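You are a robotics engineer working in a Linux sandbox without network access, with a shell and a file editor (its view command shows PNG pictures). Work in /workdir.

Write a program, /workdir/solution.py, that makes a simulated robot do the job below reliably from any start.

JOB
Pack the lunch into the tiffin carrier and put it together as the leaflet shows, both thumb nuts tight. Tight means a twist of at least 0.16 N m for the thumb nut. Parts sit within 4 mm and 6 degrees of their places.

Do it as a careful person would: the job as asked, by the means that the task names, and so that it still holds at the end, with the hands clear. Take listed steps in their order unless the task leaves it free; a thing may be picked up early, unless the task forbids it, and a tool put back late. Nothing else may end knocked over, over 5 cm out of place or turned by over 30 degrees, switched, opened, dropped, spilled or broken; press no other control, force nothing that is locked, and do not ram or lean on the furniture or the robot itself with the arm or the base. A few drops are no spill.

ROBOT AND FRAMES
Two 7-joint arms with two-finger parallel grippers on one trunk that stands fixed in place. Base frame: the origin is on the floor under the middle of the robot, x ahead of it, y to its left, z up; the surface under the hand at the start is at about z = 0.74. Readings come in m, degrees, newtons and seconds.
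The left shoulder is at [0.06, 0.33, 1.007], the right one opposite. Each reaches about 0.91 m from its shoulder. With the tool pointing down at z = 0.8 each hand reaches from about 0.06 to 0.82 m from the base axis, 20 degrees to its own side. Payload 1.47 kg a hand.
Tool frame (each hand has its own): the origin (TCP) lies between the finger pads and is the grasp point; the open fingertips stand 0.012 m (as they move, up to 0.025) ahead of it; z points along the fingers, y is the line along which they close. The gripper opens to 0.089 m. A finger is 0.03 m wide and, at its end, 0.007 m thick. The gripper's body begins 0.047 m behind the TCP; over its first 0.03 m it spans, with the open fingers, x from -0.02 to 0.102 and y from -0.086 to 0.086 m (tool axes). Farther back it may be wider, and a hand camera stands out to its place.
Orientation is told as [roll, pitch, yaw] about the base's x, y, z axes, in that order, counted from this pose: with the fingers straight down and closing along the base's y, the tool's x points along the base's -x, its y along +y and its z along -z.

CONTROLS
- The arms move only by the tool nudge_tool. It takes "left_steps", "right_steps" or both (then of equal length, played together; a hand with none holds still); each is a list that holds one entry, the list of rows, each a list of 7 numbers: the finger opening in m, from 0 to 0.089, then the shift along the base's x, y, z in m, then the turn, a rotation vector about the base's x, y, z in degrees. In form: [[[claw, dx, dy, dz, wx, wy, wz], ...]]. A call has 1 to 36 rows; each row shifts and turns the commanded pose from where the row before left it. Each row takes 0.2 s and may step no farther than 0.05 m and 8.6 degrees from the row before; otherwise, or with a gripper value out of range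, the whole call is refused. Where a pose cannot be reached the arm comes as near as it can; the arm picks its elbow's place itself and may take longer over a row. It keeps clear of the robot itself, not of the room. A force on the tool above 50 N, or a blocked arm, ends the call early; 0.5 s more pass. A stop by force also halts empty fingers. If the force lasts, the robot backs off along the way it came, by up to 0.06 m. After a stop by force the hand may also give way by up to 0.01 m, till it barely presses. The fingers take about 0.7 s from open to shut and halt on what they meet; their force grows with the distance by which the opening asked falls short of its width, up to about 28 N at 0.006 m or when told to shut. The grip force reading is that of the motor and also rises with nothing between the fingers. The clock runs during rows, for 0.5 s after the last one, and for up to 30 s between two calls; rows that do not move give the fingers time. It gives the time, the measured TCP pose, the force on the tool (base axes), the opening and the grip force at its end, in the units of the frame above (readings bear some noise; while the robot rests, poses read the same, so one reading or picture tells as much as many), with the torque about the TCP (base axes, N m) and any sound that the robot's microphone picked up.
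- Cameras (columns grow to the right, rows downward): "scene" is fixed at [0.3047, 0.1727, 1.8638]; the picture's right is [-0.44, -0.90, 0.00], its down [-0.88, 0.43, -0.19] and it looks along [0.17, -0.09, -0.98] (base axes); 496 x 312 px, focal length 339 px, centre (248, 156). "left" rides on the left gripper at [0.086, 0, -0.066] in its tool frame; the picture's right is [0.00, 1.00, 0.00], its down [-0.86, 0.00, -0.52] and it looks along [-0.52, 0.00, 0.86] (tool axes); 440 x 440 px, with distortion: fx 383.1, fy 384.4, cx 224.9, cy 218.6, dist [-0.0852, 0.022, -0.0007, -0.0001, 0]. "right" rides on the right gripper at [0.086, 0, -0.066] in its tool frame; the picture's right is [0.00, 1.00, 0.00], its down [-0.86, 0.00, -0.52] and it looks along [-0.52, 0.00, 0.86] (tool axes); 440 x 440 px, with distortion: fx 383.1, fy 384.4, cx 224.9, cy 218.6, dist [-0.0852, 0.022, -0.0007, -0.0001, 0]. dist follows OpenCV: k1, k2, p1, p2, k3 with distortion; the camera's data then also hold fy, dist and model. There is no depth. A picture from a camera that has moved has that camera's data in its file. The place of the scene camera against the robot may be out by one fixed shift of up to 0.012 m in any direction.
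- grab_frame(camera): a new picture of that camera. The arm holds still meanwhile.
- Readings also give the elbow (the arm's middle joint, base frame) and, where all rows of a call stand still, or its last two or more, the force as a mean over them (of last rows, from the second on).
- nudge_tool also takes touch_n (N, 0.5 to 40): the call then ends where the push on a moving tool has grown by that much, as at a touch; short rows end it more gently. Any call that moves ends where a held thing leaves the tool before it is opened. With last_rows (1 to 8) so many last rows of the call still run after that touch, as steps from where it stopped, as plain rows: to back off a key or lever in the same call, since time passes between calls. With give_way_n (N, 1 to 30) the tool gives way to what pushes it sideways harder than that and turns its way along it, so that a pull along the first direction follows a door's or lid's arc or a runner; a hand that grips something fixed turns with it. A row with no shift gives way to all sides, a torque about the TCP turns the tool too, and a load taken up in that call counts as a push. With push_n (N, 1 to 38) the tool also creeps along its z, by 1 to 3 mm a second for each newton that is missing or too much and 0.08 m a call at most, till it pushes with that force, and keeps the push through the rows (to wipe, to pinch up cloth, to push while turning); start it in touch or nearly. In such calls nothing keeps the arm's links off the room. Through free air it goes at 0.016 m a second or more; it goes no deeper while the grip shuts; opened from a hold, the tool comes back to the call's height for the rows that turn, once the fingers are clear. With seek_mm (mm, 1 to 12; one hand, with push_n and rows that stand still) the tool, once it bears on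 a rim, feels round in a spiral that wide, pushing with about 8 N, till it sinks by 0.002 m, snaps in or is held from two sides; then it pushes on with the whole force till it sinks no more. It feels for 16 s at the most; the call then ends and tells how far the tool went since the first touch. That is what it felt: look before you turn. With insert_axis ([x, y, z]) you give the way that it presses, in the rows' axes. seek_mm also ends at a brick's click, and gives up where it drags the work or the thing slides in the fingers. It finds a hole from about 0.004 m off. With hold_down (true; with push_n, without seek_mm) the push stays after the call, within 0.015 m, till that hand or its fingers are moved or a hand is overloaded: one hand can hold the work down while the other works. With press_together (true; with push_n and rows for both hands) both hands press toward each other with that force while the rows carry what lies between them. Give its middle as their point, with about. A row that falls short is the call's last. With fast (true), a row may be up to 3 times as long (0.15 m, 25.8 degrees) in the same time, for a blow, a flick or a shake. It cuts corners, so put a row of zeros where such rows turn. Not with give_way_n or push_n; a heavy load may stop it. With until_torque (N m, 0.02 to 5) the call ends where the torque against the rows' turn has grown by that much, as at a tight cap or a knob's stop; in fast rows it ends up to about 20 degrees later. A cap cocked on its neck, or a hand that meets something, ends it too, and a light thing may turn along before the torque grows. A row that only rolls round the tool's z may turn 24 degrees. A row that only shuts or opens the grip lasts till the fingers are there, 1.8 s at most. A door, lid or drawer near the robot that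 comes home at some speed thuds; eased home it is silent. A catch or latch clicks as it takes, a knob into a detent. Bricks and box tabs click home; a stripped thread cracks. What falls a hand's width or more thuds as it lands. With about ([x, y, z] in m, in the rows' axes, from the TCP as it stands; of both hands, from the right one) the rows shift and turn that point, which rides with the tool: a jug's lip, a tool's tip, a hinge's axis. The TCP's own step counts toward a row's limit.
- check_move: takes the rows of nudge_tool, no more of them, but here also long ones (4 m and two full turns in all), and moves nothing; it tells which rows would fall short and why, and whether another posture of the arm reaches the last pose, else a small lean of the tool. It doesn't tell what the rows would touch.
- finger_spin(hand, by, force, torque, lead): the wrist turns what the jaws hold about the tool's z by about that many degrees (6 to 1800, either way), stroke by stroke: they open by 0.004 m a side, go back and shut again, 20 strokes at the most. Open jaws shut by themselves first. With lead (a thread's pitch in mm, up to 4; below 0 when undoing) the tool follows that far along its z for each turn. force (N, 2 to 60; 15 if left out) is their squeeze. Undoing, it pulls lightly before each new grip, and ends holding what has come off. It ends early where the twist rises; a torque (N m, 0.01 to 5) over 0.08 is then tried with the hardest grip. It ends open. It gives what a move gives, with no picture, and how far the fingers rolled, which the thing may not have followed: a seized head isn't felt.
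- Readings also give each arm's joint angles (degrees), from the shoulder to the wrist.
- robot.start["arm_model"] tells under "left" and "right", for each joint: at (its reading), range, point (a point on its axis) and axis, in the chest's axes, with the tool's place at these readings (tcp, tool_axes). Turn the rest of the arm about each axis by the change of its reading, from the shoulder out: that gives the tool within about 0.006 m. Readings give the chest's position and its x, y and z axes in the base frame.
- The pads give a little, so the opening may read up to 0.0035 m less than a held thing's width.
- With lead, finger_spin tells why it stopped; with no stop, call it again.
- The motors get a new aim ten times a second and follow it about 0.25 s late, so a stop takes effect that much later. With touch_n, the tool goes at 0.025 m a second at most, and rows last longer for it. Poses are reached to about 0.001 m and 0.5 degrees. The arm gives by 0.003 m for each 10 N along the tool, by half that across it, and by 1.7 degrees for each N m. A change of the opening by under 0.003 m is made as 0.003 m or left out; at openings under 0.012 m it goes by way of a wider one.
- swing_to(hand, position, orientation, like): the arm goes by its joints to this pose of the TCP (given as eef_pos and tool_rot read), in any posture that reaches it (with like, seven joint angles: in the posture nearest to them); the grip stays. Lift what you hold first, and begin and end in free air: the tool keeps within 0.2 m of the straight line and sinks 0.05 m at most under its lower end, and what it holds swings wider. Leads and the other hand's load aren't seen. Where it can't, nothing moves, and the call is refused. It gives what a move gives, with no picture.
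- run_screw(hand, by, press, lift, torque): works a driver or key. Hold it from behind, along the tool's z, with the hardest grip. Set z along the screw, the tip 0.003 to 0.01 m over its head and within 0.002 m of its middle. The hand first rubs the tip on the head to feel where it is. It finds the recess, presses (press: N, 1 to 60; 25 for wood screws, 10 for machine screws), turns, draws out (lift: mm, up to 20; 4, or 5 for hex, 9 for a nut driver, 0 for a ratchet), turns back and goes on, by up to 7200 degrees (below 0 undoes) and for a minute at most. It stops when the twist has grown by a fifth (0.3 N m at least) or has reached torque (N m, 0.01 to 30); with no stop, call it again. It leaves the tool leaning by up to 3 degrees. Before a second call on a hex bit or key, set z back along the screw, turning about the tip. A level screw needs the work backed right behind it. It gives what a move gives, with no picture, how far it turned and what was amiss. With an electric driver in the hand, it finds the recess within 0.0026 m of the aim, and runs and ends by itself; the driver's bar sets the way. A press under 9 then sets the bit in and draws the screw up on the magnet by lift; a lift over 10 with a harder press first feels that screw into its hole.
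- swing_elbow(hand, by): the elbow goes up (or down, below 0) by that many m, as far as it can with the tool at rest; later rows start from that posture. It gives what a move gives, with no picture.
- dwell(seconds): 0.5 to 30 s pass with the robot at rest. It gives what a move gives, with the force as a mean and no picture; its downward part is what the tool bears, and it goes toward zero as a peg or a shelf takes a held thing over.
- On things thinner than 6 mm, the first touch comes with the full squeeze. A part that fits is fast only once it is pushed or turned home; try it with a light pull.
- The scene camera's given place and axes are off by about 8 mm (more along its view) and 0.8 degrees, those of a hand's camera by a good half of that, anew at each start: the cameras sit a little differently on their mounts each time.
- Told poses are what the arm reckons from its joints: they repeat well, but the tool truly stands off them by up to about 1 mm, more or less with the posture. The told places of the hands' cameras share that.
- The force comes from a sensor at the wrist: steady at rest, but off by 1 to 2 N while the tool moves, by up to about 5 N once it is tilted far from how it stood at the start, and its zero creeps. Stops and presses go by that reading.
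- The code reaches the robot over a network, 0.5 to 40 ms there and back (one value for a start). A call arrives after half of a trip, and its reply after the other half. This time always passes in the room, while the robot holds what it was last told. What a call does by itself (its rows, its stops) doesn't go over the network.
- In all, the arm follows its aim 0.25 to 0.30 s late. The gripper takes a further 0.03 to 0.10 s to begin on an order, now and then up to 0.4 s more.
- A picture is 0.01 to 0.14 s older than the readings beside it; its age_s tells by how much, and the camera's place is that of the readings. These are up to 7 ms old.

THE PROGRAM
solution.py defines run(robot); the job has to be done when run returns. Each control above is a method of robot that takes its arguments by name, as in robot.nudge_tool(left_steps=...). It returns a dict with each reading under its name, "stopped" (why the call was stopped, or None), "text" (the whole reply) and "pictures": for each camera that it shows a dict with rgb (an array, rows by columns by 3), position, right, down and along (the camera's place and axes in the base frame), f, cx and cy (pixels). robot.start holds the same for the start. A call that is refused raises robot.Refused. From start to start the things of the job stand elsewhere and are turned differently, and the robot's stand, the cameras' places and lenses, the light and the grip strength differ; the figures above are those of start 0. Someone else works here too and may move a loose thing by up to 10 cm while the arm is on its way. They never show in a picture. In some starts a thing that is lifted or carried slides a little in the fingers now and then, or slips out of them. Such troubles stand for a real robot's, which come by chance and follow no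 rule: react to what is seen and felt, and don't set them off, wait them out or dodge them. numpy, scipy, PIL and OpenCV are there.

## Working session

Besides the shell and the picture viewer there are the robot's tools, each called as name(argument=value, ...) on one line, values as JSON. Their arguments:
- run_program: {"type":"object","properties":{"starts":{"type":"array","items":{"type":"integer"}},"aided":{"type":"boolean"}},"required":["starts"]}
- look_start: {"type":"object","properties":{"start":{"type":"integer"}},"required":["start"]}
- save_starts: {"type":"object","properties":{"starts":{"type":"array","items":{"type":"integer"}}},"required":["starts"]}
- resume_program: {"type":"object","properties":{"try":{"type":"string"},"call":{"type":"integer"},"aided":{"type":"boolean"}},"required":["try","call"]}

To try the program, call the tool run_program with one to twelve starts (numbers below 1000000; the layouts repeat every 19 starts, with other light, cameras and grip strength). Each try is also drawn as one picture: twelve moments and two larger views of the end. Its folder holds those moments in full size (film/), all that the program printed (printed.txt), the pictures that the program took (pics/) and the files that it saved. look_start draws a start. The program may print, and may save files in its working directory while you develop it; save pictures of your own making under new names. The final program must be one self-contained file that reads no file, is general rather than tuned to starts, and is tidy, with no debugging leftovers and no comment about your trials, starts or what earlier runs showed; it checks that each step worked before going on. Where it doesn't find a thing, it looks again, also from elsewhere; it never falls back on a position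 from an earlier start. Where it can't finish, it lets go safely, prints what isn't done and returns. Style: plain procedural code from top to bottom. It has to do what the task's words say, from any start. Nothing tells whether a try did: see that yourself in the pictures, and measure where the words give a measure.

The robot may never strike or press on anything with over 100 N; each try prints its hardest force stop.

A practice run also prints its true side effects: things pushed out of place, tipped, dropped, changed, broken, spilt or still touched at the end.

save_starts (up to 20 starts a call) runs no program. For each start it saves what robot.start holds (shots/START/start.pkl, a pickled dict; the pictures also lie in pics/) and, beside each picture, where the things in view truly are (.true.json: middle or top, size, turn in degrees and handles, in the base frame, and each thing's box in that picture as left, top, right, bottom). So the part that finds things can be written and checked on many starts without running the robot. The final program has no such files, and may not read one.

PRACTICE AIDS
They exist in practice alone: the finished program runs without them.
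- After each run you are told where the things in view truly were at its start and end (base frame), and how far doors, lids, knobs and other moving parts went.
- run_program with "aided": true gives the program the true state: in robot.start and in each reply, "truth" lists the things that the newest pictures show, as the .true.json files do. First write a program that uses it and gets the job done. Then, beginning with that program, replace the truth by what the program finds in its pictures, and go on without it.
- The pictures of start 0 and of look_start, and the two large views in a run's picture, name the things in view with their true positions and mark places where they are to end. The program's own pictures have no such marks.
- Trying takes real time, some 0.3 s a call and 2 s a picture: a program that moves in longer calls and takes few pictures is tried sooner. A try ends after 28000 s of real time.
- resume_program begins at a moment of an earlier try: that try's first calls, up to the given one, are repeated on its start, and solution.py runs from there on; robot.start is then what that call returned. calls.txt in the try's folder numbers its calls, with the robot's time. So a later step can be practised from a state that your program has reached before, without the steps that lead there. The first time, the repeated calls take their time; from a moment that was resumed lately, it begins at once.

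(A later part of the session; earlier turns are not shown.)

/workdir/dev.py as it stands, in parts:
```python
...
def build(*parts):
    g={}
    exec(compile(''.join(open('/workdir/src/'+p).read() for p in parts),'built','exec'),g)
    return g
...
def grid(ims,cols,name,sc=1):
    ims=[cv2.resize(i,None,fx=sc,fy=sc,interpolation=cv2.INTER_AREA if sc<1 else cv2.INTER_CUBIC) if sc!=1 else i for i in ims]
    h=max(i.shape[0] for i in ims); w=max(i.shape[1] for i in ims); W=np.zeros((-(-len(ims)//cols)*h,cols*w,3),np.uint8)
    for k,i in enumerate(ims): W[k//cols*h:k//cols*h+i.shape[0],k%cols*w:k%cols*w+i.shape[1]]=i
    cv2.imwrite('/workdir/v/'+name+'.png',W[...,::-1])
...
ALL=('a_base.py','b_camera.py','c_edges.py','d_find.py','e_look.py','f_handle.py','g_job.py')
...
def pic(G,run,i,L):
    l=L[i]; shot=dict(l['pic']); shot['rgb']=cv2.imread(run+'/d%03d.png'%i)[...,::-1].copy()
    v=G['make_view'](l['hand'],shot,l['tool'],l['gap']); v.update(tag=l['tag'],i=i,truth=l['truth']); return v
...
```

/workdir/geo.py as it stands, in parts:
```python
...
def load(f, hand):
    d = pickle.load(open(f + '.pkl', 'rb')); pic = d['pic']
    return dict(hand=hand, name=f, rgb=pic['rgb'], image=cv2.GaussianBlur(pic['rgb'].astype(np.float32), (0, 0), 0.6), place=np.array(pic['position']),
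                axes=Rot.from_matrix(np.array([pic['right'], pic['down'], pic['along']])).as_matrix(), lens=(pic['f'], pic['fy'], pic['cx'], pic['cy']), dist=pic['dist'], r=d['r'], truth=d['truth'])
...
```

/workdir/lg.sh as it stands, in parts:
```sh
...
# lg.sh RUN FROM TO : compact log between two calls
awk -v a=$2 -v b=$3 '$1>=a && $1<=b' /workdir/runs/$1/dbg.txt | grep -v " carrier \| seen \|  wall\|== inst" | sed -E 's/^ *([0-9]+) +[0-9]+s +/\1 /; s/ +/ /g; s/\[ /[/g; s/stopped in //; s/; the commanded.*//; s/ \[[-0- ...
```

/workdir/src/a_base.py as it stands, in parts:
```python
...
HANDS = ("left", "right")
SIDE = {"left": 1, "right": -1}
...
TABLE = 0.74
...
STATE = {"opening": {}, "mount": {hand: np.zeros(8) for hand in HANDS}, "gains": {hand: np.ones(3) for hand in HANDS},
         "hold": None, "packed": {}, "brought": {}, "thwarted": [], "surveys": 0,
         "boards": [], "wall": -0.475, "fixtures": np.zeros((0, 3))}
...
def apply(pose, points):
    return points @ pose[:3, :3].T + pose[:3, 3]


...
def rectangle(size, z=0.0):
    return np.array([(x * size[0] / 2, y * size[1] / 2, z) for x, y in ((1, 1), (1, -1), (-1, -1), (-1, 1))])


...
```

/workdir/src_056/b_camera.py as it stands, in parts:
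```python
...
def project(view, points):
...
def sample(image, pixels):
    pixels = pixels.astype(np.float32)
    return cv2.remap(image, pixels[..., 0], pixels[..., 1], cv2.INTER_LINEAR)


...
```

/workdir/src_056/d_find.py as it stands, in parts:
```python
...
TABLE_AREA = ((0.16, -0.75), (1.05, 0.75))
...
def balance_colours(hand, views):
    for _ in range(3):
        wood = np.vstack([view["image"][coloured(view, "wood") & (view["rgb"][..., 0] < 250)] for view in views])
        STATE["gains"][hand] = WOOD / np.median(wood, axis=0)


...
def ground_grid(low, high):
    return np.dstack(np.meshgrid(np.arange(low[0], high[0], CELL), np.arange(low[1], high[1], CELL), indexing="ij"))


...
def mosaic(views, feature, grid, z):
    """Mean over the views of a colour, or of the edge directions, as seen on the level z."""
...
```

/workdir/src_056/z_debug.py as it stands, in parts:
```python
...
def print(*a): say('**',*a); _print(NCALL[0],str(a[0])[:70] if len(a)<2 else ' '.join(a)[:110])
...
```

View /workdir/runs/061_start107/film.png

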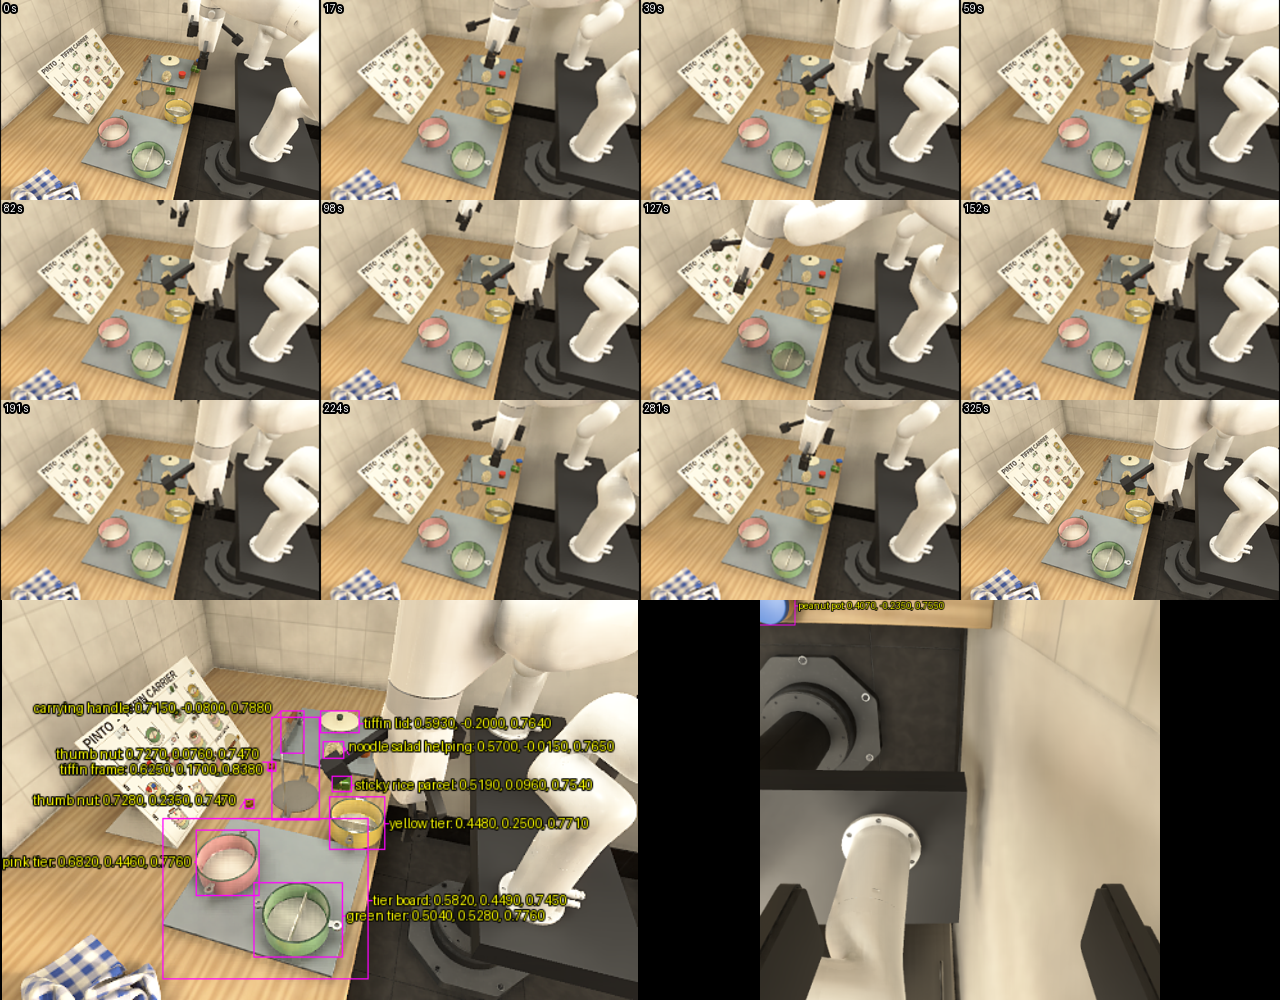

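```bash
cd /workdir; sed -n 1,34p src/d_find.py; sed -n 61,80p src/d_find.py; sed -n 268,360p src/d_find.py; python - <<'E'
import pickle,glob,numpy as np
for r in sorted(glob.glob('/workdir/runs/061_*')+glob.glob('/workdir/runs/056_*')+glob.glob('/workdir/runs/049_*')+glob.glob('/workdir/runs/047_*')):
    s=pickle.load(open(sorted(glob.glob(r+'/state_*'))[-1],'rb'))[0]
    print(r[-8:].lstrip('_start'),'%.3f'%s['wall'],'%.3f'%(s['wall']-min(p[1,3] for p,_ in s['boards'])),end=' | ')
E
```

```text
# ---------------------------------------------------------------- finding things

WOOD = np.array([193.0, 160.0, 121.0])
CELL = 0.002
TABLE_AREA = ((0.16, -0.75), (1.05, 0.75))
BOARD_SIZES = ((0.34, 0.3), (0.3, 0.3))
COLOURS = {  # ranges of hue, saturation and brightness
    "wood": (-75, -38, 0.19, 0.5, 60, 400), "grey": (-180, 180, 0, 0.12, 95, 400), "dark": (-180, 180, 0, 9, 0, 105),
    "green": (-140, -95, 0.2, 9, 40, 400), "yellow": (-92, -64, 0.45, 9, 40, 400), "pink": (-30, 5, 0.2, 0.6, 40, 400),
    "leaf": (-130, -92, 0.55, 9, 20, 400), "red": (-22, 15, 0.35, 9, 20, 400), "blue": (95, 155, 0.15, 9, 30, 400),
    "straw": (-100, -45, 0.1, 0.55, 60, 400), "brown": (-50, -28, 0.42, 0.95, 30, 400),
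    "brass": (-100, -62, 0.7, 9, 20, 400)}


def coloured(view, colour):
    """Mask of the pixels of a colour."""
    image = view["image"] * STATE["gains"][view["hand"]] + 4
    red, blue = np.log(image[..., 0] / image[..., 1]), np.log(image[..., 2] / image[..., 1])
    tones = np.dstack([np.degrees(np.arctan2(blue, red)), np.hypot(red, blue), image[..., 1]])
    return cv2.inRange(tones, COLOURS[colour][::2], COLOURS[colour][1::2]) > 0


def balance_colours(hand, views):
    for _ in range(3):
        wood = np.vstack([view["image"][coloured(view, "wood") & (view["rgb"][..., 0] < 250)] for view in views])
        STATE["gains"][hand] = WOOD / np.median(wood, axis=0)


def disc(radius):
    return cv2.getStructuringElement(cv2.MORPH_ELLIPSE, (2 * int(radius) + 1,) * 2)


def mosaic(views, feature, grid, z):
    """Mean over the views of a colour, or of the edge directions, as seen on the level z."""
    points = np.c_[grid.reshape(-1, 2), np.full(grid[..., 0].size, z)]
    total, count = 0.0, 0.2
    for view in views:
        pixels = project(view, points).reshape(grid.shape)
        free = sample(view["free"], pixels)
        if feature == "circle":
            total = total + free * edge_directions(sample(view["image"], pixels))
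        else:
            total = total + free * sample(mask_of(view, feature, point_seen(view, view["centre"], z)), pixels)
        count = count + free
    return total / count


def tier_marks(colour):
    return [("circle", 0.0506, 0.058, 0.064, 1.0), (colour, 0.035, 0.045, 0.07, 1.5)]


def spot_marks(colour, z, inner, outer, weight=1.0):
        poses += fit_fallen(name, views, spot)
    pose, score = max(((pose, match(name, views, pose) - 0.1 * (45 < tilt_of(pose) < 179.9)) for pose in poses), key=lambda fit: fit[1])
    return banded_side_up(views, pose) if kind_of(name) == "parcel" else pose, score


def find_boards(views, grid, evidence):
    """Pose and size of each board; `evidence` is high for their colour and low for the table's."""
    offsets = CELL * (np.arange(-125, 126)[:, None] + 1j * np.arange(-125, 126))
    options, boards = [], []
    for size, heading in itertools.product(BOARD_SIZES, range(-24, 25, 3)):
        local = offsets * np.exp(-1j * np.radians(heading))
        outside = np.maximum(np.abs(local.real) - size[0] / 2, np.abs(local.imag) - size[1] / 2)
        likeness = fftconvolve(evidence, -np.sign(outside) * (np.abs(outside) < 0.03), "same")
        peaks = likeness == cv2.dilate(likeness, np.ones((101, 101)))
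        options += [(value, size, shift(*spot, TABLE) @ turn(z=heading)) for value, spot in zip(likeness[peaks], grid[peaks])]
    for _ in BOARD_SIZES:
        _, size, pose = max(options, key=lambda option: option[0])
        options = [option for option in options if option[1] != size and length(option[2][:3, 3] - pose[:3, 3]) > 0.28]
        points = rectangle(size, BOARD_THICKNESS)
        edges = stacked(*[line_edge(start, end, 40) for start, end in zip(points, np.roll(points, 1, axis=0))])
        boards.append((fit_edges(views, pose, edges, LEVEL, (8, 5, 3)), np.array(size)))
    return boards


def map_table(views):
    """Finds the two boards, the wall at the table's right end, and the leaflet that rises where the bare table ends ahead."""
    grid = ground_grid(*TABLE_AREA)
    wood = mosaic(views, "wood", grid, TABLE)
    STATE["boards"] = find_boards(views, grid, mosaic(views, "grey", grid, TABLE + BOARD_THICKNESS) - wood)
    boards = ground_height(np.c_[grid.reshape(-1, 2), np.zeros(wood.size)]).reshape(wood.shape) > TABLE
    table = cv2.morphologyEx((wood > 0.3).astype(np.uint8), cv2.MORPH_OPEN, disc(8)) | boards
    beyond = cv2.morphologyEx(1 - table, cv2.MORPH_OPEN, np.ones((65, 65))) > 0
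    row, column = np.argwhere(boards).mean(axis=0).astype(int)
    wall = np.median([grid[0, np.flatnonzero(line[:column]).max(initial=0), 1] for line in beyond[row - 40:row + 40]])
    fronts = [grid[row + np.append(beyond[row:, index], True).argmax() - 1, index] for index in range(0, wood.shape[1], 10)]
    ramp = [(x + 0.19 * share, y, TABLE + 0.27 * share) for x, y in fronts for share in np.linspace(0, 1, 17) if x > grid[row, 0, 0] + 0.1]
    STATE["wall"] = wall = max(wall, min(pose[1, 3] for pose, _ in STATE["boards"]) - 0.38)
    STATE["fixtures"] = stacked(ramp, [(x, wall, z) for x in np.arange(0.1, 0.9, 0.02) for z in np.arange(TABLE, 1.4, 0.02)])


def vacant(spot, name):
    """True if no other known part lies at a spot, or only the carrier that the part may have got into."""
    others = [other for other in PLACES if other != name and other not in STATE["packed"] and other != "frame"]
    others += [other for other in STATE["packed"] if sort_of(other) == sort_of(name)]
    return all(cv2.pointPolygonTest(cv2.convexHull(cloud_of(other)[:, :2].astype(np.float32)), spot[:2].tolist(), False) < 0 for other in others)


def share_of(colour, views, points):
    return np.mean([sample(mask_of(view, colour, points[0]), project(view, points)[None]) for view in views])


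def brightness(view, points):
    return np.median(sample(view["image"], project(view, points)[None]).sum(axis=2))


def genuine(name, views, pose):
    """False where the fit of a tier or the lid has caught on another round part, or where a parcel lies upside down."""
    views = prepared(name, views, middle(name, pose))
    if name == "lid":
        knob, face = apply(pose, ring(0.005, 0.029)), apply(pose, ring(0.03, 0.014))
        return any(sample(view["free"], project(view, knob)[None]).all() and brightness(view, knob) < 0.58 * brightness(view, face) for view in views)
    if kind_of(name) == "parcel":
        return banded_side_up(views, pose) is pose
    if kind_of(name) == "tier" and views:
        return max(("green", "yellow", "pink"), key=lambda colour: share_of(colour, views, apply(pose, ring(0.061, 0.025, 90)))) in name
    return bool(views)


def footing(name, x, y):
    """The point on which a part would rest at a spot; the top tier bears a large one on its rim."""
    height = ground_height(np.array([[x, y, 0]]))[0]
    on_rim = kind_of(name) not in SMALL and kind_of(top_part()) == "tier" and height > TABLE + BOARD_THICKNESS
    return np.array([x, y, height + 0.043 * on_rim])


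def locate(name, views, area, floor=TABLE + 0.005):
    """Searches an area for a part and notes its pose; tells whether it was found."""
    levels = (floor, floor - 0.06) if name == "handle" else (floor,)  # its wooden bar lies low once it has fallen over
    spots = [spot for level in levels for spot in likely_spots(name, views, ground_grid(*area), level) if vacant(spot, name)]
    fits = [(None, 0.0)]
    for x, y, likeness in sorted(spots, key=lambda spot: -spot[2])[:3]:
        pose, score = examine(name, views, footing(name, x, y))
        fits.append((pose, score + 0.15 * min(likeness, 1) if score > 0.45 and genuine(name, views, pose) and vacant(middle(name, pose), name) else 0.0))
        if fits[-1][1] > 0.75:
            break
    pose, score = max(fits, key=lambda fit: fit[1])
    if score > 0.58:
        PLACES[name] = pose
    return score > 0.58


def area_round(point, reach):
    return point[:2] - reach, point[:2] + reach
57 -0.582 -0.351 | 58 -0.684 -0.353 | 59 -0.632 -0.371 | 60 -0.532 -0.372 | 61 -0.532 -0.373 | 62 -0.580 -0.376 | 64 -0.532 -0.372 | 65 -0.490 -0.380 | 66 -0.632 -0.372 | 67 -0.539 -0.380 | 68 -0.634 -0.373 | 69 -0.490 -0.380 | 72 -0.532 -0.372 | 73 -0.634 -0.376 | 74 -0.482 -0.347 | 75 -0.482 -0.372 | 76 -0.582 -0.350 | 77 -0.682 -0.351 | 78 -0.634 -0.374 | 79 -0.530 -0.371 | 80 -0.530 -0.371 | 81 -0.582 -0.376 | 82 -0.582 -0.372 | 83 -0.532 -0.372 | 73 -0.632 -0.374 | 78 -0.634 -0.374 | 83 -0.532 -0.373 | 84 -0.482 -0.372 | 85 -0.632 -0.372 | 86 -0.539 -0.380 | 87 -0.634 -0.374 | 88 -0.480 -0.369 | 89 -0.632 -0.371 | 90 -0.632 -0.371 | 91 -0.532 -0.372 | 94 -0.482 -0.372 | 100 -0.582 -0.377 | 101 -0.582 -0.373 | 102 -0.532 -0.373 | 103 -0.482 -0.373 | 104 -0.632 -0.372 | 105 -0.532 -0.372 | 106 -0.632 -0.372 | 107 -0.750 -0.130 | 108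 -0.632 -0.373 | 109 -0.633 -0.372 | 110 -0.532 -0.371 | 111 -0.630 -0.372 | 
```

```bash
cd /workdir; grep "mount\|Setback" runs/061_start111/dbg.txt | head -24 | cut -c1-150; cat src/b_camera.py; grep -n "def fit_mount" -A32 src/c_edges.py
```

```text
  81   96s mount left [ 5.46 -4.55  4.85 -0.39  0.41 -0.6  -0.16  0.19] 0.51
  81   96s ** Setback: the left camera could not be measured.
 162  187s mount left [ 5.36 -4.45  4.75 -0.39  0.44 -0.54 -0.1   0.17] 0.52
 162  187s ** Setback: the left camera could not be measured.
 243  275s mount left [ 5.54 -4.45  4.85 -0.4   0.4  -0.6  -0.17  0.13] 0.48
 243  275s ** Setback: the left camera could not be measured.
 324  366s mount left [ 5.37 -4.38  4.77 -0.39  0.42 -0.54 -0.14  0.2 ] 0.51
 324  366s ** Setback: the left camera could not be measured.
 405  455s mount left [ 5.51 -4.39  4.43 -0.4   0.43 -0.57 -0.13  0.13] 0.56
 443  501s mount right [-3.    1.06 -3.53  0.27  0.47  0.6  -0.    0.07] 0.99
 519  633s ** Setback: the green tier does not sit at its place.
1176 1539s ** Setback: the parcel 1 could not be taken in a useful way.
1684 2244s ** Setback: the parcel 1 could not be taken in a useful way.
1794 2405s ** Setback: the carrier is not where it was.
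1888 2574s ** Setback: the carrier is not where it was.
1960 2692s ** Setback: the carrier is not where it was.
2023 2796s ** Setback: the carrier is not where it was.
2086 2904s ** Setback: the carrier is not where it was.
2149 3013s ** Setback: the carrier is not where it was.

# ---------------------------------------------------------------- pictures

def camera_pose(view):
    """The told camera pose, put right by the measured mount (shift, turn) and the lean of the real tool."""
    mount = STATE["mount"][view["hand"]]
    pivot = shift(*view["tool"][:3, 3]) @ turn(z=heading_of(view["tool"][:3, 3] - SHOULDER[view["hand"]]))
    return pivot @ turn(*mount[6:]) @ inverse(pivot) @ varied(view["told"], mount[:6])


def project(view, points):
    local = apply(inverse(view["camera"]), points)
    flat = local[:, :2] / np.maximum(local[:, 2:], 1e-3)
    square = np.minimum((flat ** 2).sum(axis=1, keepdims=True), 2.0)
    k1, k2, p1, p2, k3 = view["distortion"]
    bent = flat * (1 + square * (k1 + square * (k2 + square * k3)) + 2 * flat @ [[p2], [p1]]) + square * (p2, p1)
    return bent * view["focal"] + view["centre"]


def point_seen(view, pixel, z):
    """The point at height z that a pixel shows."""
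    matrix = np.array([[view["focal"][0], 0, view["centre"][0]], [0, view["focal"][1], view["centre"][1]], [0, 0, 1]])
    flat = cv2.undistortPoints(np.reshape(pixel, (1, 1, 2)).astype(float), matrix, view["distortion"]).ravel()
    camera = view["camera"]
    ray = camera[:3, :3] @ (*flat, 1)
    return camera[:3, 3] + ray * (z - camera[2, 3]) / min(ray[2], -1e-3)


def sample(image, pixels):
    pixels = pixels.astype(np.float32)
    return cv2.remap(image, pixels[..., 0], pixels[..., 1], cv2.INTER_LINEAR)


def outline_mask(view, points):
    mask = np.zeros(view["rgb"].shape[:2], np.uint8)
    return cv2.fillConvexPoly(mask, cv2.convexHull(np.clip(project(view, points), -3000, 3000).round().astype(np.int32)), 1)


def aimed(view):
    """Sets a view's camera pose and the mask of what the fingers leave free."""
    view["camera"] = camera_pose(view)
    fingers = sum(outline_mask(view, apply(view["tool"], corners(box))) for box in finger_boxes(view["opening"])[:6])
    view["free"] = cv2.erode((fingers == 0).astype(np.uint8), np.ones((7, 7)), borderValue=0)
    return view


def make_view(hand, shot, pose, opening):
    told = shift(*shot["position"])
    told[:3, :3] = Rotation.from_matrix(np.transpose([shot["right"], shot["down"], shot["along"]])).as_matrix()
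    view = {"hand": hand, "told": told, "tool": pose, "opening": opening, "rgb": shot["rgb"], "distortion": np.array(shot["dist"], float),
            "focal": np.array([shot["f"], shot["fy"]]), "centre": np.array([shot["cx"], shot["cy"]]),
            "image": cv2.GaussianBlur(shot["rgb"].astype(np.float32), (0, 0), 0.7)}
    return aimed(view)


def take_picture(hand):
    play(hand, [np.zeros(6)])
    return make_view(hand, STATE["robot"].grab_frame(camera=hand)["pictures"][hand], tool_pose(hand), gap(hand))

250:def fit_mount(hand, views, start, edges):
251-    """Finds how the camera really sits, from views of one round part that lies flat; tells how well they then agree."""
252-    spread = np.array([0.01, 0.01, 0.0002, 0.02, 0.02, 0] + [0.004] * 3 + [0.4] * 3 + [0.1, 0.1])
253-
254-    def adopt(trial):
255-        part, STATE["mount"][hand] = np.split(trial * spread, [6])
256-        for view in views:
257-            view["camera"] = camera_pose(view)
258-        return varied(start, part)
259-
260-    def misses(trial):
261-        pose = adopt(trial)
262-        return np.concatenate([edge_misses(view, pose, edge) for view, edge in zip(views, found)])
263-    change = np.zeros(len(spread))
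264-    for span in (36, 14, 8, 6, 4, 3, 2, 2):
265-        found = [matched_edges(view, adopt(change), edges, span) for view in views]
266-        change = solve(misses, change, min(span / 4, 3))
267-    return min(edge_score([view], adopt(change), edges, 1.5) for view in views)
268-
```

```bash
cd /workdir; cat > t60.py <<'E'
from dev import *
G=build(*ALL); globals().update({k:v for k,v in G.items() if k not in('grid',)})
run='/workdir/runs/061_start107'; L=pickle.load(open(run+'/log.pkl','rb'))
V=[pic(G,run,i,L) for i in range(13)]
for h in HANDS: balance_colours(h,[v for v in V if v['hand']==h])
print(STATE['gains'])
g=ground_grid(*TABLE_AREA); w=mosaic(V,'wood',g,TABLE); gr=mosaic(V,'grey',g,TABLE+.01)
m=(np.dstack([w,gr,gr])*255).astype(np.uint8)[::-1,::-1]
grid([v['rgb'] for v in V[6:13]]+[V[1]['rgb']],4,'b',0.43)
b=cv2.imread('v/b.png')[...,::-1]; grid([m,b],1,'a')
run='/workdir/runs/061_start111'; L=pickle.load(open(run+'/log.pkl','rb'))
print([(i,l['tag']) for i,l in enumerate(L[:24])][12:])
grid([pic(G,run,i,L)['rgb'] for i in list(range(13,21))+[0,1,2,3]],4,'b',0.6)
E
python t60.py
```

```text
{'left': array([1.24616454, 1.18975305, 1.09355807]), 'right': array([1.01926116, 1.02945834, 1.11838039])}
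[(12, 'survey'), (13, 'cal'), (14, 'cal'), (15, 'cal'), (16, 'cal'), (17, 'cal'), (18, 'cal'), (19, 'cal'), (20, 'cal'), (21, 'survey'), (22, 'survey'), (23, 'survey')]
```

View /workdir/v/a.png

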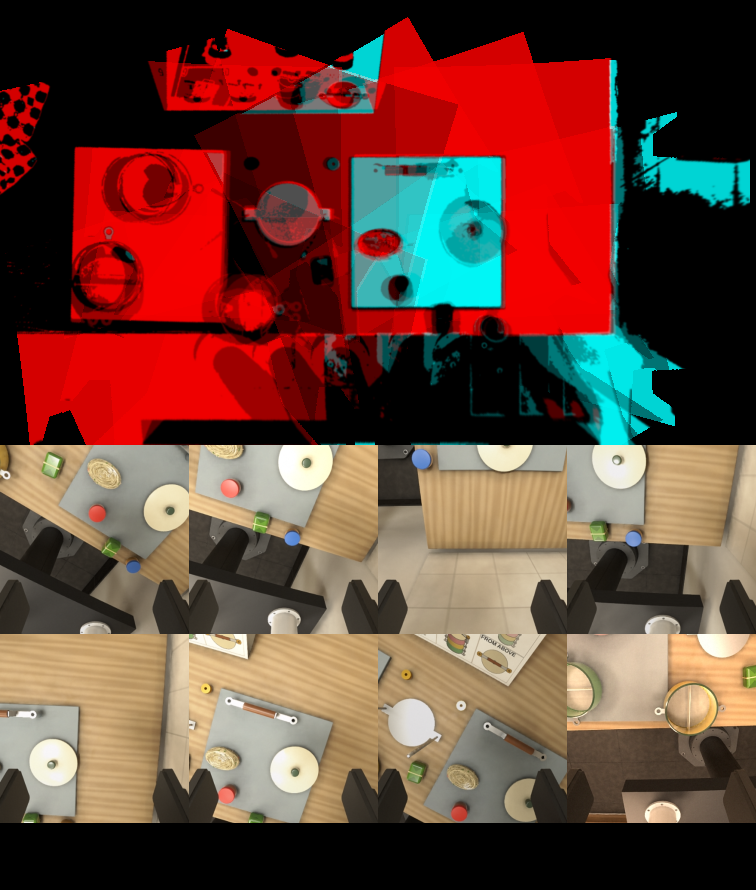

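View /workdir/v/b.png

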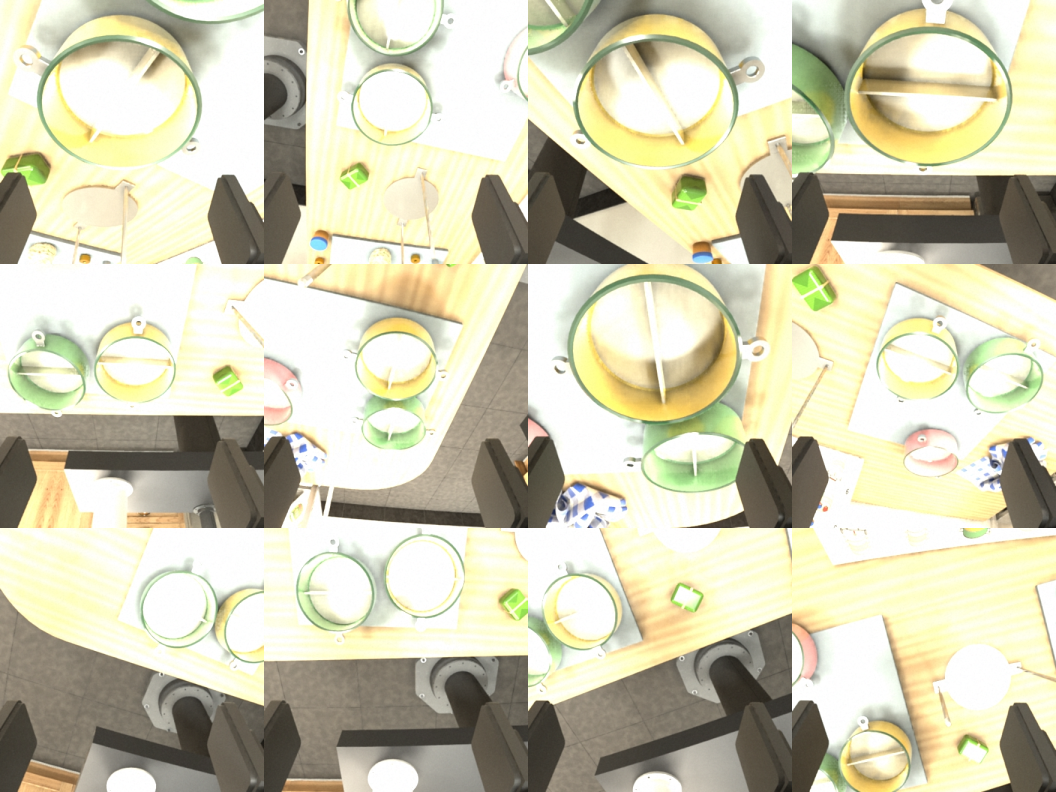

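save_starts(starts=[107,111,500,501,502,503,504,505,506,507,508,509,510,511,512,513,514,515,516,517])

```text
shots/107: start.pkl, pics/000_scene.true.json, pics/000_right.true.json, pics/000_left.true.json
shots/111: start.pkl, pics/000_scene.true.json, pics/000_right.true.json, pics/000_left.true.json
shots/500: start.pkl, pics/000_scene.true.json, pics/000_right.true.json, pics/000_left.true.json
shots/501: start.pkl, pics/000_scene.true.json, pics/000_right.true.json, pics/000_left.true.json
shots/502: start.pkl, pics/000_scene.true.json, pics/000_right.true.json, pics/000_left.true.json
shots/503: start.pkl, pics/000_scene.true.json, pics/000_right.true.json, pics/000_left.true.json
shots/504: start.pkl, pics/000_scene.true.json, pics/000_right.true.json, pics/000_left.true.json
shots/505: start.pkl, pics/000_scene.true.json, pics/000_right.true.json, pics/000_left.true.json
shots/506: start.pkl, pics/000_scene.true.json, pics/000_right.true.json, pics/000_left.true.json
shots/507: start.pkl, pics/000_scene.true.json, pics/000_right.true.json, pics/000_left.true.json
shots/508: start.pkl, pics/000_scene.true.json, pics/000_right.true.json, pics/000_left.true.json
shots/509: start.pkl, pics/000_scene.true.json, pics/000_right.true.json, pics/000_left.true.json
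shots/510: start.pkl, pics/000_scene.true.json, pics/000_right.true.json, pics/000_left.true.json
shots/511: start.pkl, pics/000_scene.true.json, pics/000_right.true.json, pics/000_left.true.json
shots/512: start.pkl, pics/000_scene.true.json, pics/000_right.true.json, pics/000_left.true.json
shots/513: start.pkl, pics/000_scene.true.json, pics/000_right.true.json, pics/000_left.true.json
shots/514: start.pkl, pics/000_scene.true.json, pics/000_right.true.json, pics/000_left.true.json
shots/515: start.pkl, pics/000_scene.true.json, pics/000_right.true.json, pics/000_left.true.json
shots/516: start.pkl, pics/000_scene.true.json, pics/000_right.true.json, pics/000_left.true.json
shots/517: start.pkl, pics/000_scene.true.json, pics/000_right.true.json, pics/000_left.true.json
```

```bash
cd /workdir; ls shots | tr '\n' ' '; ls shots/500 shots/500/pics; cat shots/500/pics/*left.json | head -c 700; cat > t61.py <<'E'
"""raw wood/board colour per camera in the logged surveys"""
from dev import *
G=build(*ALL); globals().update({k:v for k,v in G.items() if k not in('grid',)})
seen=set(); R=[]
for run in sorted(glob.glob('/workdir/runs/0[3-6]*'))[::-1]:
    s=int(run.split('start')[1])
    if s in seen or not os.path.exists(run+'/log.pkl'): continue
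    L=pickle.load(open(run+'/log.pkl','rb'))
    if len(L)<22 or L[0]['tag']!='survey' or L[12]['tag']!='survey': continue
    seen.add(s); st=pickle.load(open(sorted(glob.glob(run+'/state_*'))[-1],'rb'))[0]
    if s==107: st=pickle.load(open(sorted(glob.glob('/workdir/runs/056_start88/state_*'))[-1],'rb'))[0]
    V=[pic(G,run,i,L) for i in range(13)]
    for h in HANDS:
        p,size=sorted(st['boards'],key=lambda b:-SIDE[h]*b[0][1,3])[0]; out=[]
        for d in (0.05,-0.03):
            c=rectangle(size+d); pts=apply(p,np.vstack(np.linspace(c,np.roll(c,1,0),30))); px=[]
            for v in V:
                if v['hand']==h:
                    uv=project(v,pts)[None]; px+=list(sample(v['image'],uv)[0][sample(v['free'],uv)[0]>0])
            out.append(np.median(px,0))
        R.append((s,h,*out))
pickle.dump(R,open('cams.pkl','wb'))
W=np.array([r[2] for r in R]); B=np.array([r[3] for r in R]); print(len(R))
for lab,x in (('G',W[:,1]),('r/g',np.log(W[:,0]/W[:,1])),('b/g',np.log(W[:,2]/W[:,1]))):
    o=np.argsort(x); print(lab,np.percentile(x,[10,50,90]).round(2),[(R[i][0],R[i][1][0],round(float(x[i]),2)) for i in list(o[:5])+list(o[-7:])])
E
python t61.py
```

```text
0 1 10 107 11 111 12 13 14 15 16 17 18 2 3 4 5 500 501 502 503 504 505 506 507 508 509 510 511 512 513 514 515 516 517 6 7 8 9 shots/500:
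pics
start.pkl

shots/500/pics:
000_left.json
000_left.png
000_left.true.json
000_right.json
000_right.png
000_right.true.json
000_scene.json
000_scene.png
000_scene.true.json
{"position": [0.2652, 0.1729, 1.1619], "right": [-0.0042, 1.0, 0.0016], "down": [0.8561, 0.0026, 0.5167], "along": [0.5167, 0.0035, -0.8561], "f": 383.1, "cx": 224.9, "cy": 218.6, "fy": 384.4, "dist": [-0.0852, 0.022, -0.0007, -0.0001, 0], "model": "radial", "age_s": 0.096}106
G [133.03 151.67 174.15] [(61, 'l', 119.25), (101, 'r', 124.18), (62, 'r', 125.93), (102, 'l', 127.25), (76, 'l', 130.03), (81, 'l', 179.78), (105, 'l', 180.08), (54, 'l', 181.45), (58, 'l', 184.76), (79, 'r', 185.02), (79, 'l', 231.89), (111, 'l', 254.22)]
r/g [0.13 0.19 0.24] [(111, 'l', -0.0), (86, 'l', 0.08), (67, 'r', 0.09), (79, 'l', 0.09), (51, 'r', 0.1), (78, 'r', 0.25), (75, 'l', 0.25), (52, 'l', 0.26), (94, 'l', 0.27), (62, 'r', 0.27), (66, 'r', 0.3), (107, 'l', 0.31)]
b/g [-0.37 -0.32 -0.25] [(107, 'l', -0.45), (66, 'r', -0.44), (94, 'l', -0.41), (85, 'r', -0.4), (62, 'r', -0.4), (86, 'l', -0.24), (65, 'r', -0.24), (61, 'r', -0.23), (57, 'l', -0.23), (61, 'l', -0.23), (87, 'l', -0.22), (111, 'l', -0.2)]
```

```bash
cd /workdir; cat > t62.py <<'E'
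from dev import *
ims=[]
for s in [107,111]+list(range(500,518)):
    for h in ('left','right'):
        im=cv2.imread('shots/%d/pics/000_%s.png'%(s,h))[...,::-1].copy(); m=im.mean((0,1)); p=np.percentile(im[...,1],95); im=cv2.resize(im,(120,120),interpolation=cv2.INTER_AREA)
        cv2.putText(im,'%d%s %d %d'%(s,h[0],m[1],p),(2,10),0,0.38,(0,255,255),1); ims.append(im)
grid(ims,10,'a')
E
python t62.py; ls runs/061_start111/pics | head -5
```

```text
000_left.json
000_left.png
000_right.json
000_right.png
000_scene.json
```

View /workdir/v/a.png

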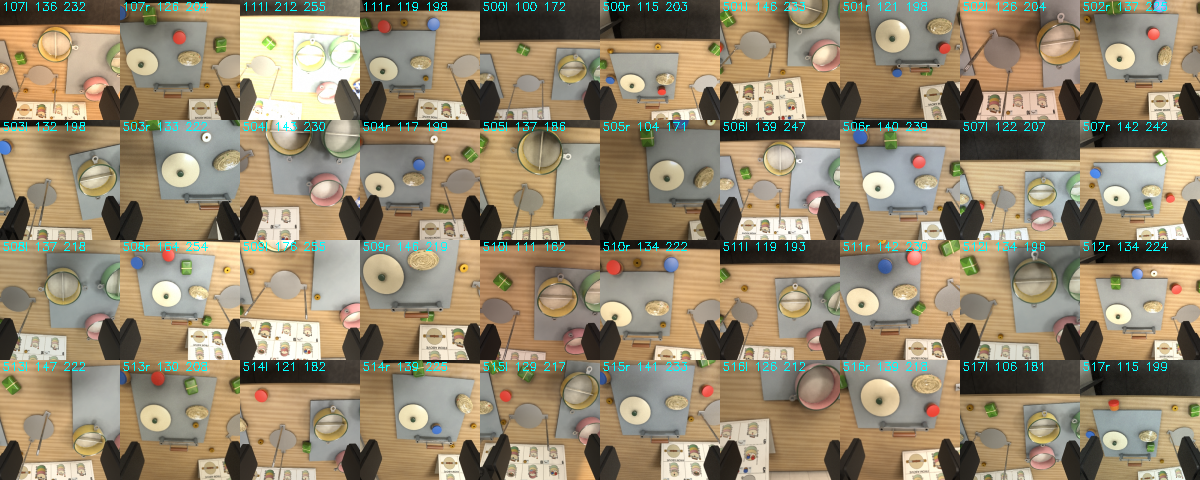

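```bash
cd /workdir; awk '$1>=443 && $1<=700 || $1>=1660 && $1<=1900' runs/061_start111/dbg.txt | sed -E 's/^ *([0-9]+) +[0-9]+s +/\1 /; s/ +/ /g; s/\[ /[/g; s/ at \[.*838\].*//' | cut -c1-130
```

```text
443 mount right [-3. 1.06 -3.53 0.27 0.47 0.6 -0. 0.07] 0.99
443 wall -0.632 missing []
443 == install('green tier',)
456 carrier left 116 [0.6182 0.0431 0.74 ] 85.74 m0.48/0.43
462 look left green tier at [0.517 0.406 0.767] y178 t1
470 near green tier True 119 m0.61 d2.0
486 take left green tier fit True c0.05 at [0.517 0.406 0.767] y-2 t1 gap 0.0051 27.1
489 held 120 moved [2.9 -1.4 1.2] [0. -0.1 0.4] m0.64 at [0.62 0.046 0.977] y86 t0
489 seen 0.71
499 lower 10.5 left -0.4 z 0.9528 [0.3, 0.2, -1.8] [0.01, 0.12, 0.01]
503 lower 153.3 left 0.1 z 0.7998 [0.1, 0.2, -1.8] [0.01, 0.11, 0.01]
519 carrier left 124 [0.6178 0.0413 0.74 ] 85.29 m0.34/0.42
519 confirm green tier m0.66 fit [-1.8 1.1 -7.8] -1 t1 seat at [0.618 0.043 0.771] y86 t0
519 ** Setback: the green tier does not sit at its place.
600 wall -0.576 missing []
609 carrier left 152 [0.618 0.0415 0.74 ] 85.29 m0.36/0.42
609 confirm green tier m0.67 fit [-1.7 1.3 -8. ] -0 t1 seat at [0.618 0.043 0.771] y86 t0
616 look right green tier at [0.617 0.041 0.771] y85 t1
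624 near green tier True 155 m0.64 d0.5
640 take right green tier fit True c0.26 at [0.618 0.041 0.77 ] y85 t1 gap 0.0051 27.2
644 held 156 moved [0.3 1.3 -7.7] [0.4 0.2 0.4] m0.82 at [0.559 -0.478 0.845] y14 t0
654 lower 29.0 left 2.1 z 0.8041 [0.3, 0.1, 0.7] [0.06, -0.04, 0.02]
661 put green tier [0.56 -0.478 0.74 ]
670 carrier right 160 [0.641 0.0418 0.74 ] 85.45 m0.78/0.76
676 look right green tier at [0.56 -0.478 0.766] y13 t0
684 near green tier True 163 m0.67 d0.5
698 take right green tier fit True c0.14 at [0.56 -0.478 0.766] y-167 t0 gap 0.0058 26.8
1663 take right parcel 1 fit True c0.00 at [0.56 -0.478 0.754] y-17 t0 gap 0.0509 5.1
1667 held 311 moved [0. 0. 0.] [0. -0. -0.] m0.00 at [0.56 -0.478 0.84 ] y-17 t0
1677 lower 25.0 left 4.0 z 0.776 [-0.5, 0.1, 0.3] [-0.03, -0.09, 0.01]
1684 put parcel 1 [0.56 -0.478 0.74 ]
1684 ** Setback: the parcel 1 could not be taken in a useful way.
1729 wall -0.632 missing []
1738 carrier right 328 [0.6409 0.0415 0.74 ] 85.53 m0.72/0.76
1744 look right parcel 1 at [0.56 -0.479 0.754] y163 t0
1752 near parcel 1 True 331 m1.00 d1.7
1763 take right parcel 1 fit True c0.00 at [0.56 -0.479 0.754] y-17 t0 gap 0.0509 3.9
1767 held 332 moved [-0. 0. 0.] [0. -0. -0.] m0.00 at [0.495 -0.157 0.849] y22 t0
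1777 lower 25.0 left 2.4 z 0.7846 [-0.8, -0.2, 0.8] [0.05, -0.11, 0.01]
1784 put parcel 1 [0.496 -0.158 0.75 ]
1794 ** Setback: the carrier is not where it was.
1878 wall -0.584 missing []
1888 ** Setback: the carrier is not where it was.
```

save_starts(starts=[518,519,520,521,522,523,524,525,526,527,528,529,530,531,532,533,534,535,536,537])

```text
shots/518: start.pkl, pics/000_scene.true.json, pics/000_right.true.json, pics/000_left.true.json
shots/519: start.pkl, pics/000_scene.true.json, pics/000_right.true.json, pics/000_left.true.json
shots/520: start.pkl, pics/000_scene.true.json, pics/000_right.true.json, pics/000_left.true.json
shots/521: start.pkl, pics/000_scene.true.json, pics/000_right.true.json, pics/000_left.true.json
shots/522: start.pkl, pics/000_scene.true.json, pics/000_right.true.json, pics/000_left.true.json
shots/523: start.pkl, pics/000_scene.true.json, pics/000_right.true.json, pics/000_left.true.json
shots/524: start.pkl, pics/000_scene.true.json, pics/000_right.true.json, pics/000_left.true.json
shots/525: start.pkl, pics/000_scene.true.json, pics/000_right.true.json, pics/000_left.true.json
shots/526: start.pkl, pics/000_scene.true.json, pics/000_right.true.json, pics/000_left.true.json
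shots/527: start.pkl, pics/000_scene.true.json, pics/000_right.true.json, pics/000_left.true.json
shots/528: start.pkl, pics/000_scene.true.json, pics/000_right.true.json, pics/000_left.true.json
shots/529: start.pkl, pics/000_scene.true.json, pics/000_right.true.json, pics/000_left.true.json
shots/530: start.pkl, pics/000_scene.true.json, pics/000_right.true.json, pics/000_left.true.json
shots/531: start.pkl, pics/000_scene.true.json, pics/000_right.true.json, pics/000_left.true.json
shots/532: start.pkl, pics/000_scene.true.json, pics/000_right.true.json, pics/000_left.true.json
shots/533: start.pkl, pics/000_scene.true.json, pics/000_right.true.json, pics/000_left.true.json
shots/534: start.pkl, pics/000_scene.true.json, pics/000_right.true.json, pics/000_left.true.json
shots/535: start.pkl, pics/000_scene.true.json, pics/000_right.true.json, pics/000_left.true.json
shots/536: start.pkl, pics/000_scene.true.json, pics/000_right.true.json, pics/000_left.true.json
shots/537: start.pkl, pics/000_scene.true.json, pics/000_right.true.json, pics/000_left.true.json
```

save_starts(starts=[538,539,540,541,542,543,544,545,546,547,548,549,550,551,552,553,554,555,556,557])

```text
shots/538: start.pkl, pics/000_scene.true.json, pics/000_right.true.json, pics/000_left.true.json
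shots/539: start.pkl, pics/000_scene.true.json, pics/000_right.true.json, pics/000_left.true.json
shots/540: start.pkl, pics/000_scene.true.json, pics/000_right.true.json, pics/000_left.true.json
shots/541: start.pkl, pics/000_scene.true.json, pics/000_right.true.json, pics/000_left.true.json
shots/542: start.pkl, pics/000_scene.true.json, pics/000_right.true.json, pics/000_left.true.json
shots/543: start.pkl, pics/000_scene.true.json, pics/000_right.true.json, pics/000_left.true.json
shots/544: start.pkl, pics/000_scene.true.json, pics/000_right.true.json, pics/000_left.true.json
shots/545: start.pkl, pics/000_scene.true.json, pics/000_right.true.json, pics/000_left.true.json
shots/546: start.pkl, pics/000_scene.true.json, pics/000_right.true.json, pics/000_left.true.json
shots/547: start.pkl, pics/000_scene.true.json, pics/000_right.true.json, pics/000_left.true.json
shots/548: start.pkl, pics/000_scene.true.json, pics/000_right.true.json, pics/000_left.true.json
shots/549: start.pkl, pics/000_scene.true.json, pics/000_right.true.json, pics/000_left.true.json
shots/550: start.pkl, pics/000_scene.true.json, pics/000_right.true.json, pics/000_left.true.json
shots/551: start.pkl, pics/000_scene.true.json, pics/000_right.true.json, pics/000_left.true.json
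shots/552: start.pkl, pics/000_scene.true.json, pics/000_right.true.json, pics/000_left.true.json
shots/553: start.pkl, pics/000_scene.true.json, pics/000_right.true.json, pics/000_left.true.json
shots/554: start.pkl, pics/000_scene.true.json, pics/000_right.true.json, pics/000_left.true.json
shots/555: start.pkl, pics/000_scene.true.json, pics/000_right.true.json, pics/000_left.true.json
shots/556: start.pkl, pics/000_scene.true.json, pics/000_right.true.json, pics/000_left.true.json
shots/557: start.pkl, pics/000_scene.true.json, pics/000_right.true.json, pics/000_left.true.json
```

save_starts(starts=[558,559,560,561,562,563,564,565,566,567,568,569,570,571,572,573,574,575,576,577])

```text
shots/558: start.pkl, pics/000_scene.true.json, pics/000_right.true.json, pics/000_left.true.json
shots/559: start.pkl, pics/000_scene.true.json, pics/000_right.true.json, pics/000_left.true.json
shots/560: start.pkl, pics/000_scene.true.json, pics/000_right.true.json, pics/000_left.true.json
shots/561: start.pkl, pics/000_scene.true.json, pics/000_right.true.json, pics/000_left.true.json
shots/562: start.pkl, pics/000_scene.true.json, pics/000_right.true.json, pics/000_left.true.json
shots/563: start.pkl, pics/000_scene.true.json, pics/000_right.true.json, pics/000_left.true.json
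shots/564: start.pkl, pics/000_scene.true.json, pics/000_right.true.json, pics/000_left.true.json
shots/565: start.pkl, pics/000_scene.true.json, pics/000_right.true.json, pics/000_left.true.json
shots/566: start.pkl, pics/000_scene.true.json, pics/000_right.true.json, pics/000_left.true.json
shots/567: start.pkl, pics/000_scene.true.json, pics/000_right.true.json, pics/000_left.true.json
shots/568: start.pkl, pics/000_scene.true.json, pics/000_right.true.json, pics/000_left.true.json
shots/569: start.pkl, pics/000_scene.true.json, pics/000_right.true.json, pics/000_left.true.json
shots/570: start.pkl, pics/000_scene.true.json, pics/000_right.true.json, pics/000_left.true.json
shots/571: start.pkl, pics/000_scene.true.json, pics/000_right.true.json, pics/000_left.true.json
shots/572: start.pkl, pics/000_scene.true.json, pics/000_right.true.json, pics/000_left.true.json
shots/573: start.pkl, pics/000_scene.true.json, pics/000_right.true.json, pics/000_left.true.json
shots/574: start.pkl, pics/000_scene.true.json, pics/000_right.true.json, pics/000_left.true.json
shots/575: start.pkl, pics/000_scene.true.json, pics/000_right.true.json, pics/000_left.true.json
shots/576: start.pkl, pics/000_scene.true.json, pics/000_right.true.json, pics/000_left.true.json
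shots/577: start.pkl, pics/000_scene.true.json, pics/000_right.true.json, pics/000_left.true.json
```

save_starts(starts=[578,579,580,581,582,583,584,585,586,587,588,589,590,591,592,593,594,595,596,597])

```text
shots/578: start.pkl, pics/000_scene.true.json, pics/000_right.true.json, pics/000_left.true.json
shots/579: start.pkl, pics/000_scene.true.json, pics/000_right.true.json, pics/000_left.true.json
shots/580: start.pkl, pics/000_scene.true.json, pics/000_right.true.json, pics/000_left.true.json
shots/581: start.pkl, pics/000_scene.true.json, pics/000_right.true.json, pics/000_left.true.json
shots/582: start.pkl, pics/000_scene.true.json, pics/000_right.true.json, pics/000_left.true.json
shots/583: start.pkl, pics/000_scene.true.json, pics/000_right.true.json, pics/000_left.true.json
shots/584: start.pkl, pics/000_scene.true.json, pics/000_right.true.json, pics/000_left.true.json
shots/585: start.pkl, pics/000_scene.true.json, pics/000_right.true.json, pics/000_left.true.json
shots/586: start.pkl, pics/000_scene.true.json, pics/000_right.true.json, pics/000_left.true.json
shots/587: start.pkl, pics/000_scene.true.json, pics/000_right.true.json, pics/000_left.true.json
shots/588: start.pkl, pics/000_scene.true.json, pics/000_right.true.json, pics/000_left.true.json
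shots/589: start.pkl, pics/000_scene.true.json, pics/000_right.true.json, pics/000_left.true.json
shots/590: start.pkl, pics/000_scene.true.json, pics/000_right.true.json, pics/000_left.true.json
shots/591: start.pkl, pics/000_scene.true.json, pics/000_right.true.json, pics/000_left.true.json
shots/592: start.pkl, pics/000_scene.true.json, pics/000_right.true.json, pics/000_left.true.json
shots/593: start.pkl, pics/000_scene.true.json, pics/000_right.true.json, pics/000_left.true.json
shots/594: start.pkl, pics/000_scene.true.json, pics/000_right.true.json, pics/000_left.true.json
shots/595: start.pkl, pics/000_scene.true.json, pics/000_right.true.json, pics/000_left.true.json
shots/596: start.pkl, pics/000_scene.true.json, pics/000_right.true.json, pics/000_left.true.json
shots/597: start.pkl, pics/000_scene.true.json, pics/000_right.true.json, pics/000_left.true.json
```

```bash
cd /workdir; cat > t62.py <<'E'
from dev import *
R=[]
for s in [107,111]+list(range(500,598)):
    for h in ('left','right'):
        im=cv2.imread('shots/%d/pics/000_%s.png'%(s,h))[...,::-1].copy(); f=cv2.GaussianBlur(im.astype(np.float32),(0,0),2)+4
        px=f[f[...,1]>0.6*np.median(f[...,1])]; w=np.log(px[:,0]/px[:,2]); wood=np.median(px[w>np.percentile(w,70)],0)
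        g=im[...,1].astype(np.float32); noise=np.median(np.abs(g-cv2.GaussianBlur(g,(0,0),1.5)))
        gr=lambda s:np.percentile(np.hypot(*np.gradient(cv2.GaussianBlur(g,(0,0),s))),99.5)
        R.append((s,h,im,wood[1],np.log(wood[0]/wood[1]),np.log(wood[2]/wood[1]),noise,gr(.6)/gr(2.5)))
ims=[]
for k,lab in ((3,'G'),(4,'r'),(5,'b'),(6,'noise'),(7,'sharp')):
    o=sorted(R,key=lambda r:r[k]); print(lab,np.percentile([r[k] for r in R],[10,50,90]).round(2),' '.join('%d%s:%.2f'%(r[0],r[1][0],r[k]) for r in o[:4]+o[-6:]))
    for r in (o[:2]+o[-6:] if k==3 else o[:2]+o[-2:]):
        im=cv2.resize(r[2],(150,150),interpolation=cv2.INTER_AREA) if k<6 else r[2][120:270,150:300].copy(); cv2.putText(im,'%d%s %s'%(r[0],r[1][0],lab),(2,10),0,0.4,(0,255,255),1); ims.append(im)
grid(ims,8,'a')
E
python t62.py
```

```text
G [124.37 147.65 166.74] 579r:93.63 564l:94.50 505r:100.01 577r:103.60 583r:180.19 507l:181.10 594l:187.53 583l:188.86 576l:190.25 111l:257.89
r [0.16 0.21 0.25] 111l:0.00 525l:0.08 542l:0.10 561l:0.11 510l:0.28 502l:0.29 560r:0.29 573r:0.30 107l:0.31 579r:0.33
b [-0.41 -0.37 -0.31] 107l:-0.47 551l:-0.45 595r:-0.45 595l:-0.44 525l:-0.28 542l:-0.28 507l:-0.28 571l:-0.27 563l:-0.26 111l:-0.25
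noise [0.88 1.2  1.82] 563r:0.73 111l:0.76 548r:0.76 522l:0.77 563l:2.02 523r:2.05 517r:2.09 578l:2.11 520l:2.17 570r:2.21
sharp [2.1  2.43 2.8 ] 525r:1.79 585r:1.86 513r:1.92 563r:1.95 107l:2.99 565l:3.00 554l:3.01 582l:3.04 535l:3.07 525l:3.17
```

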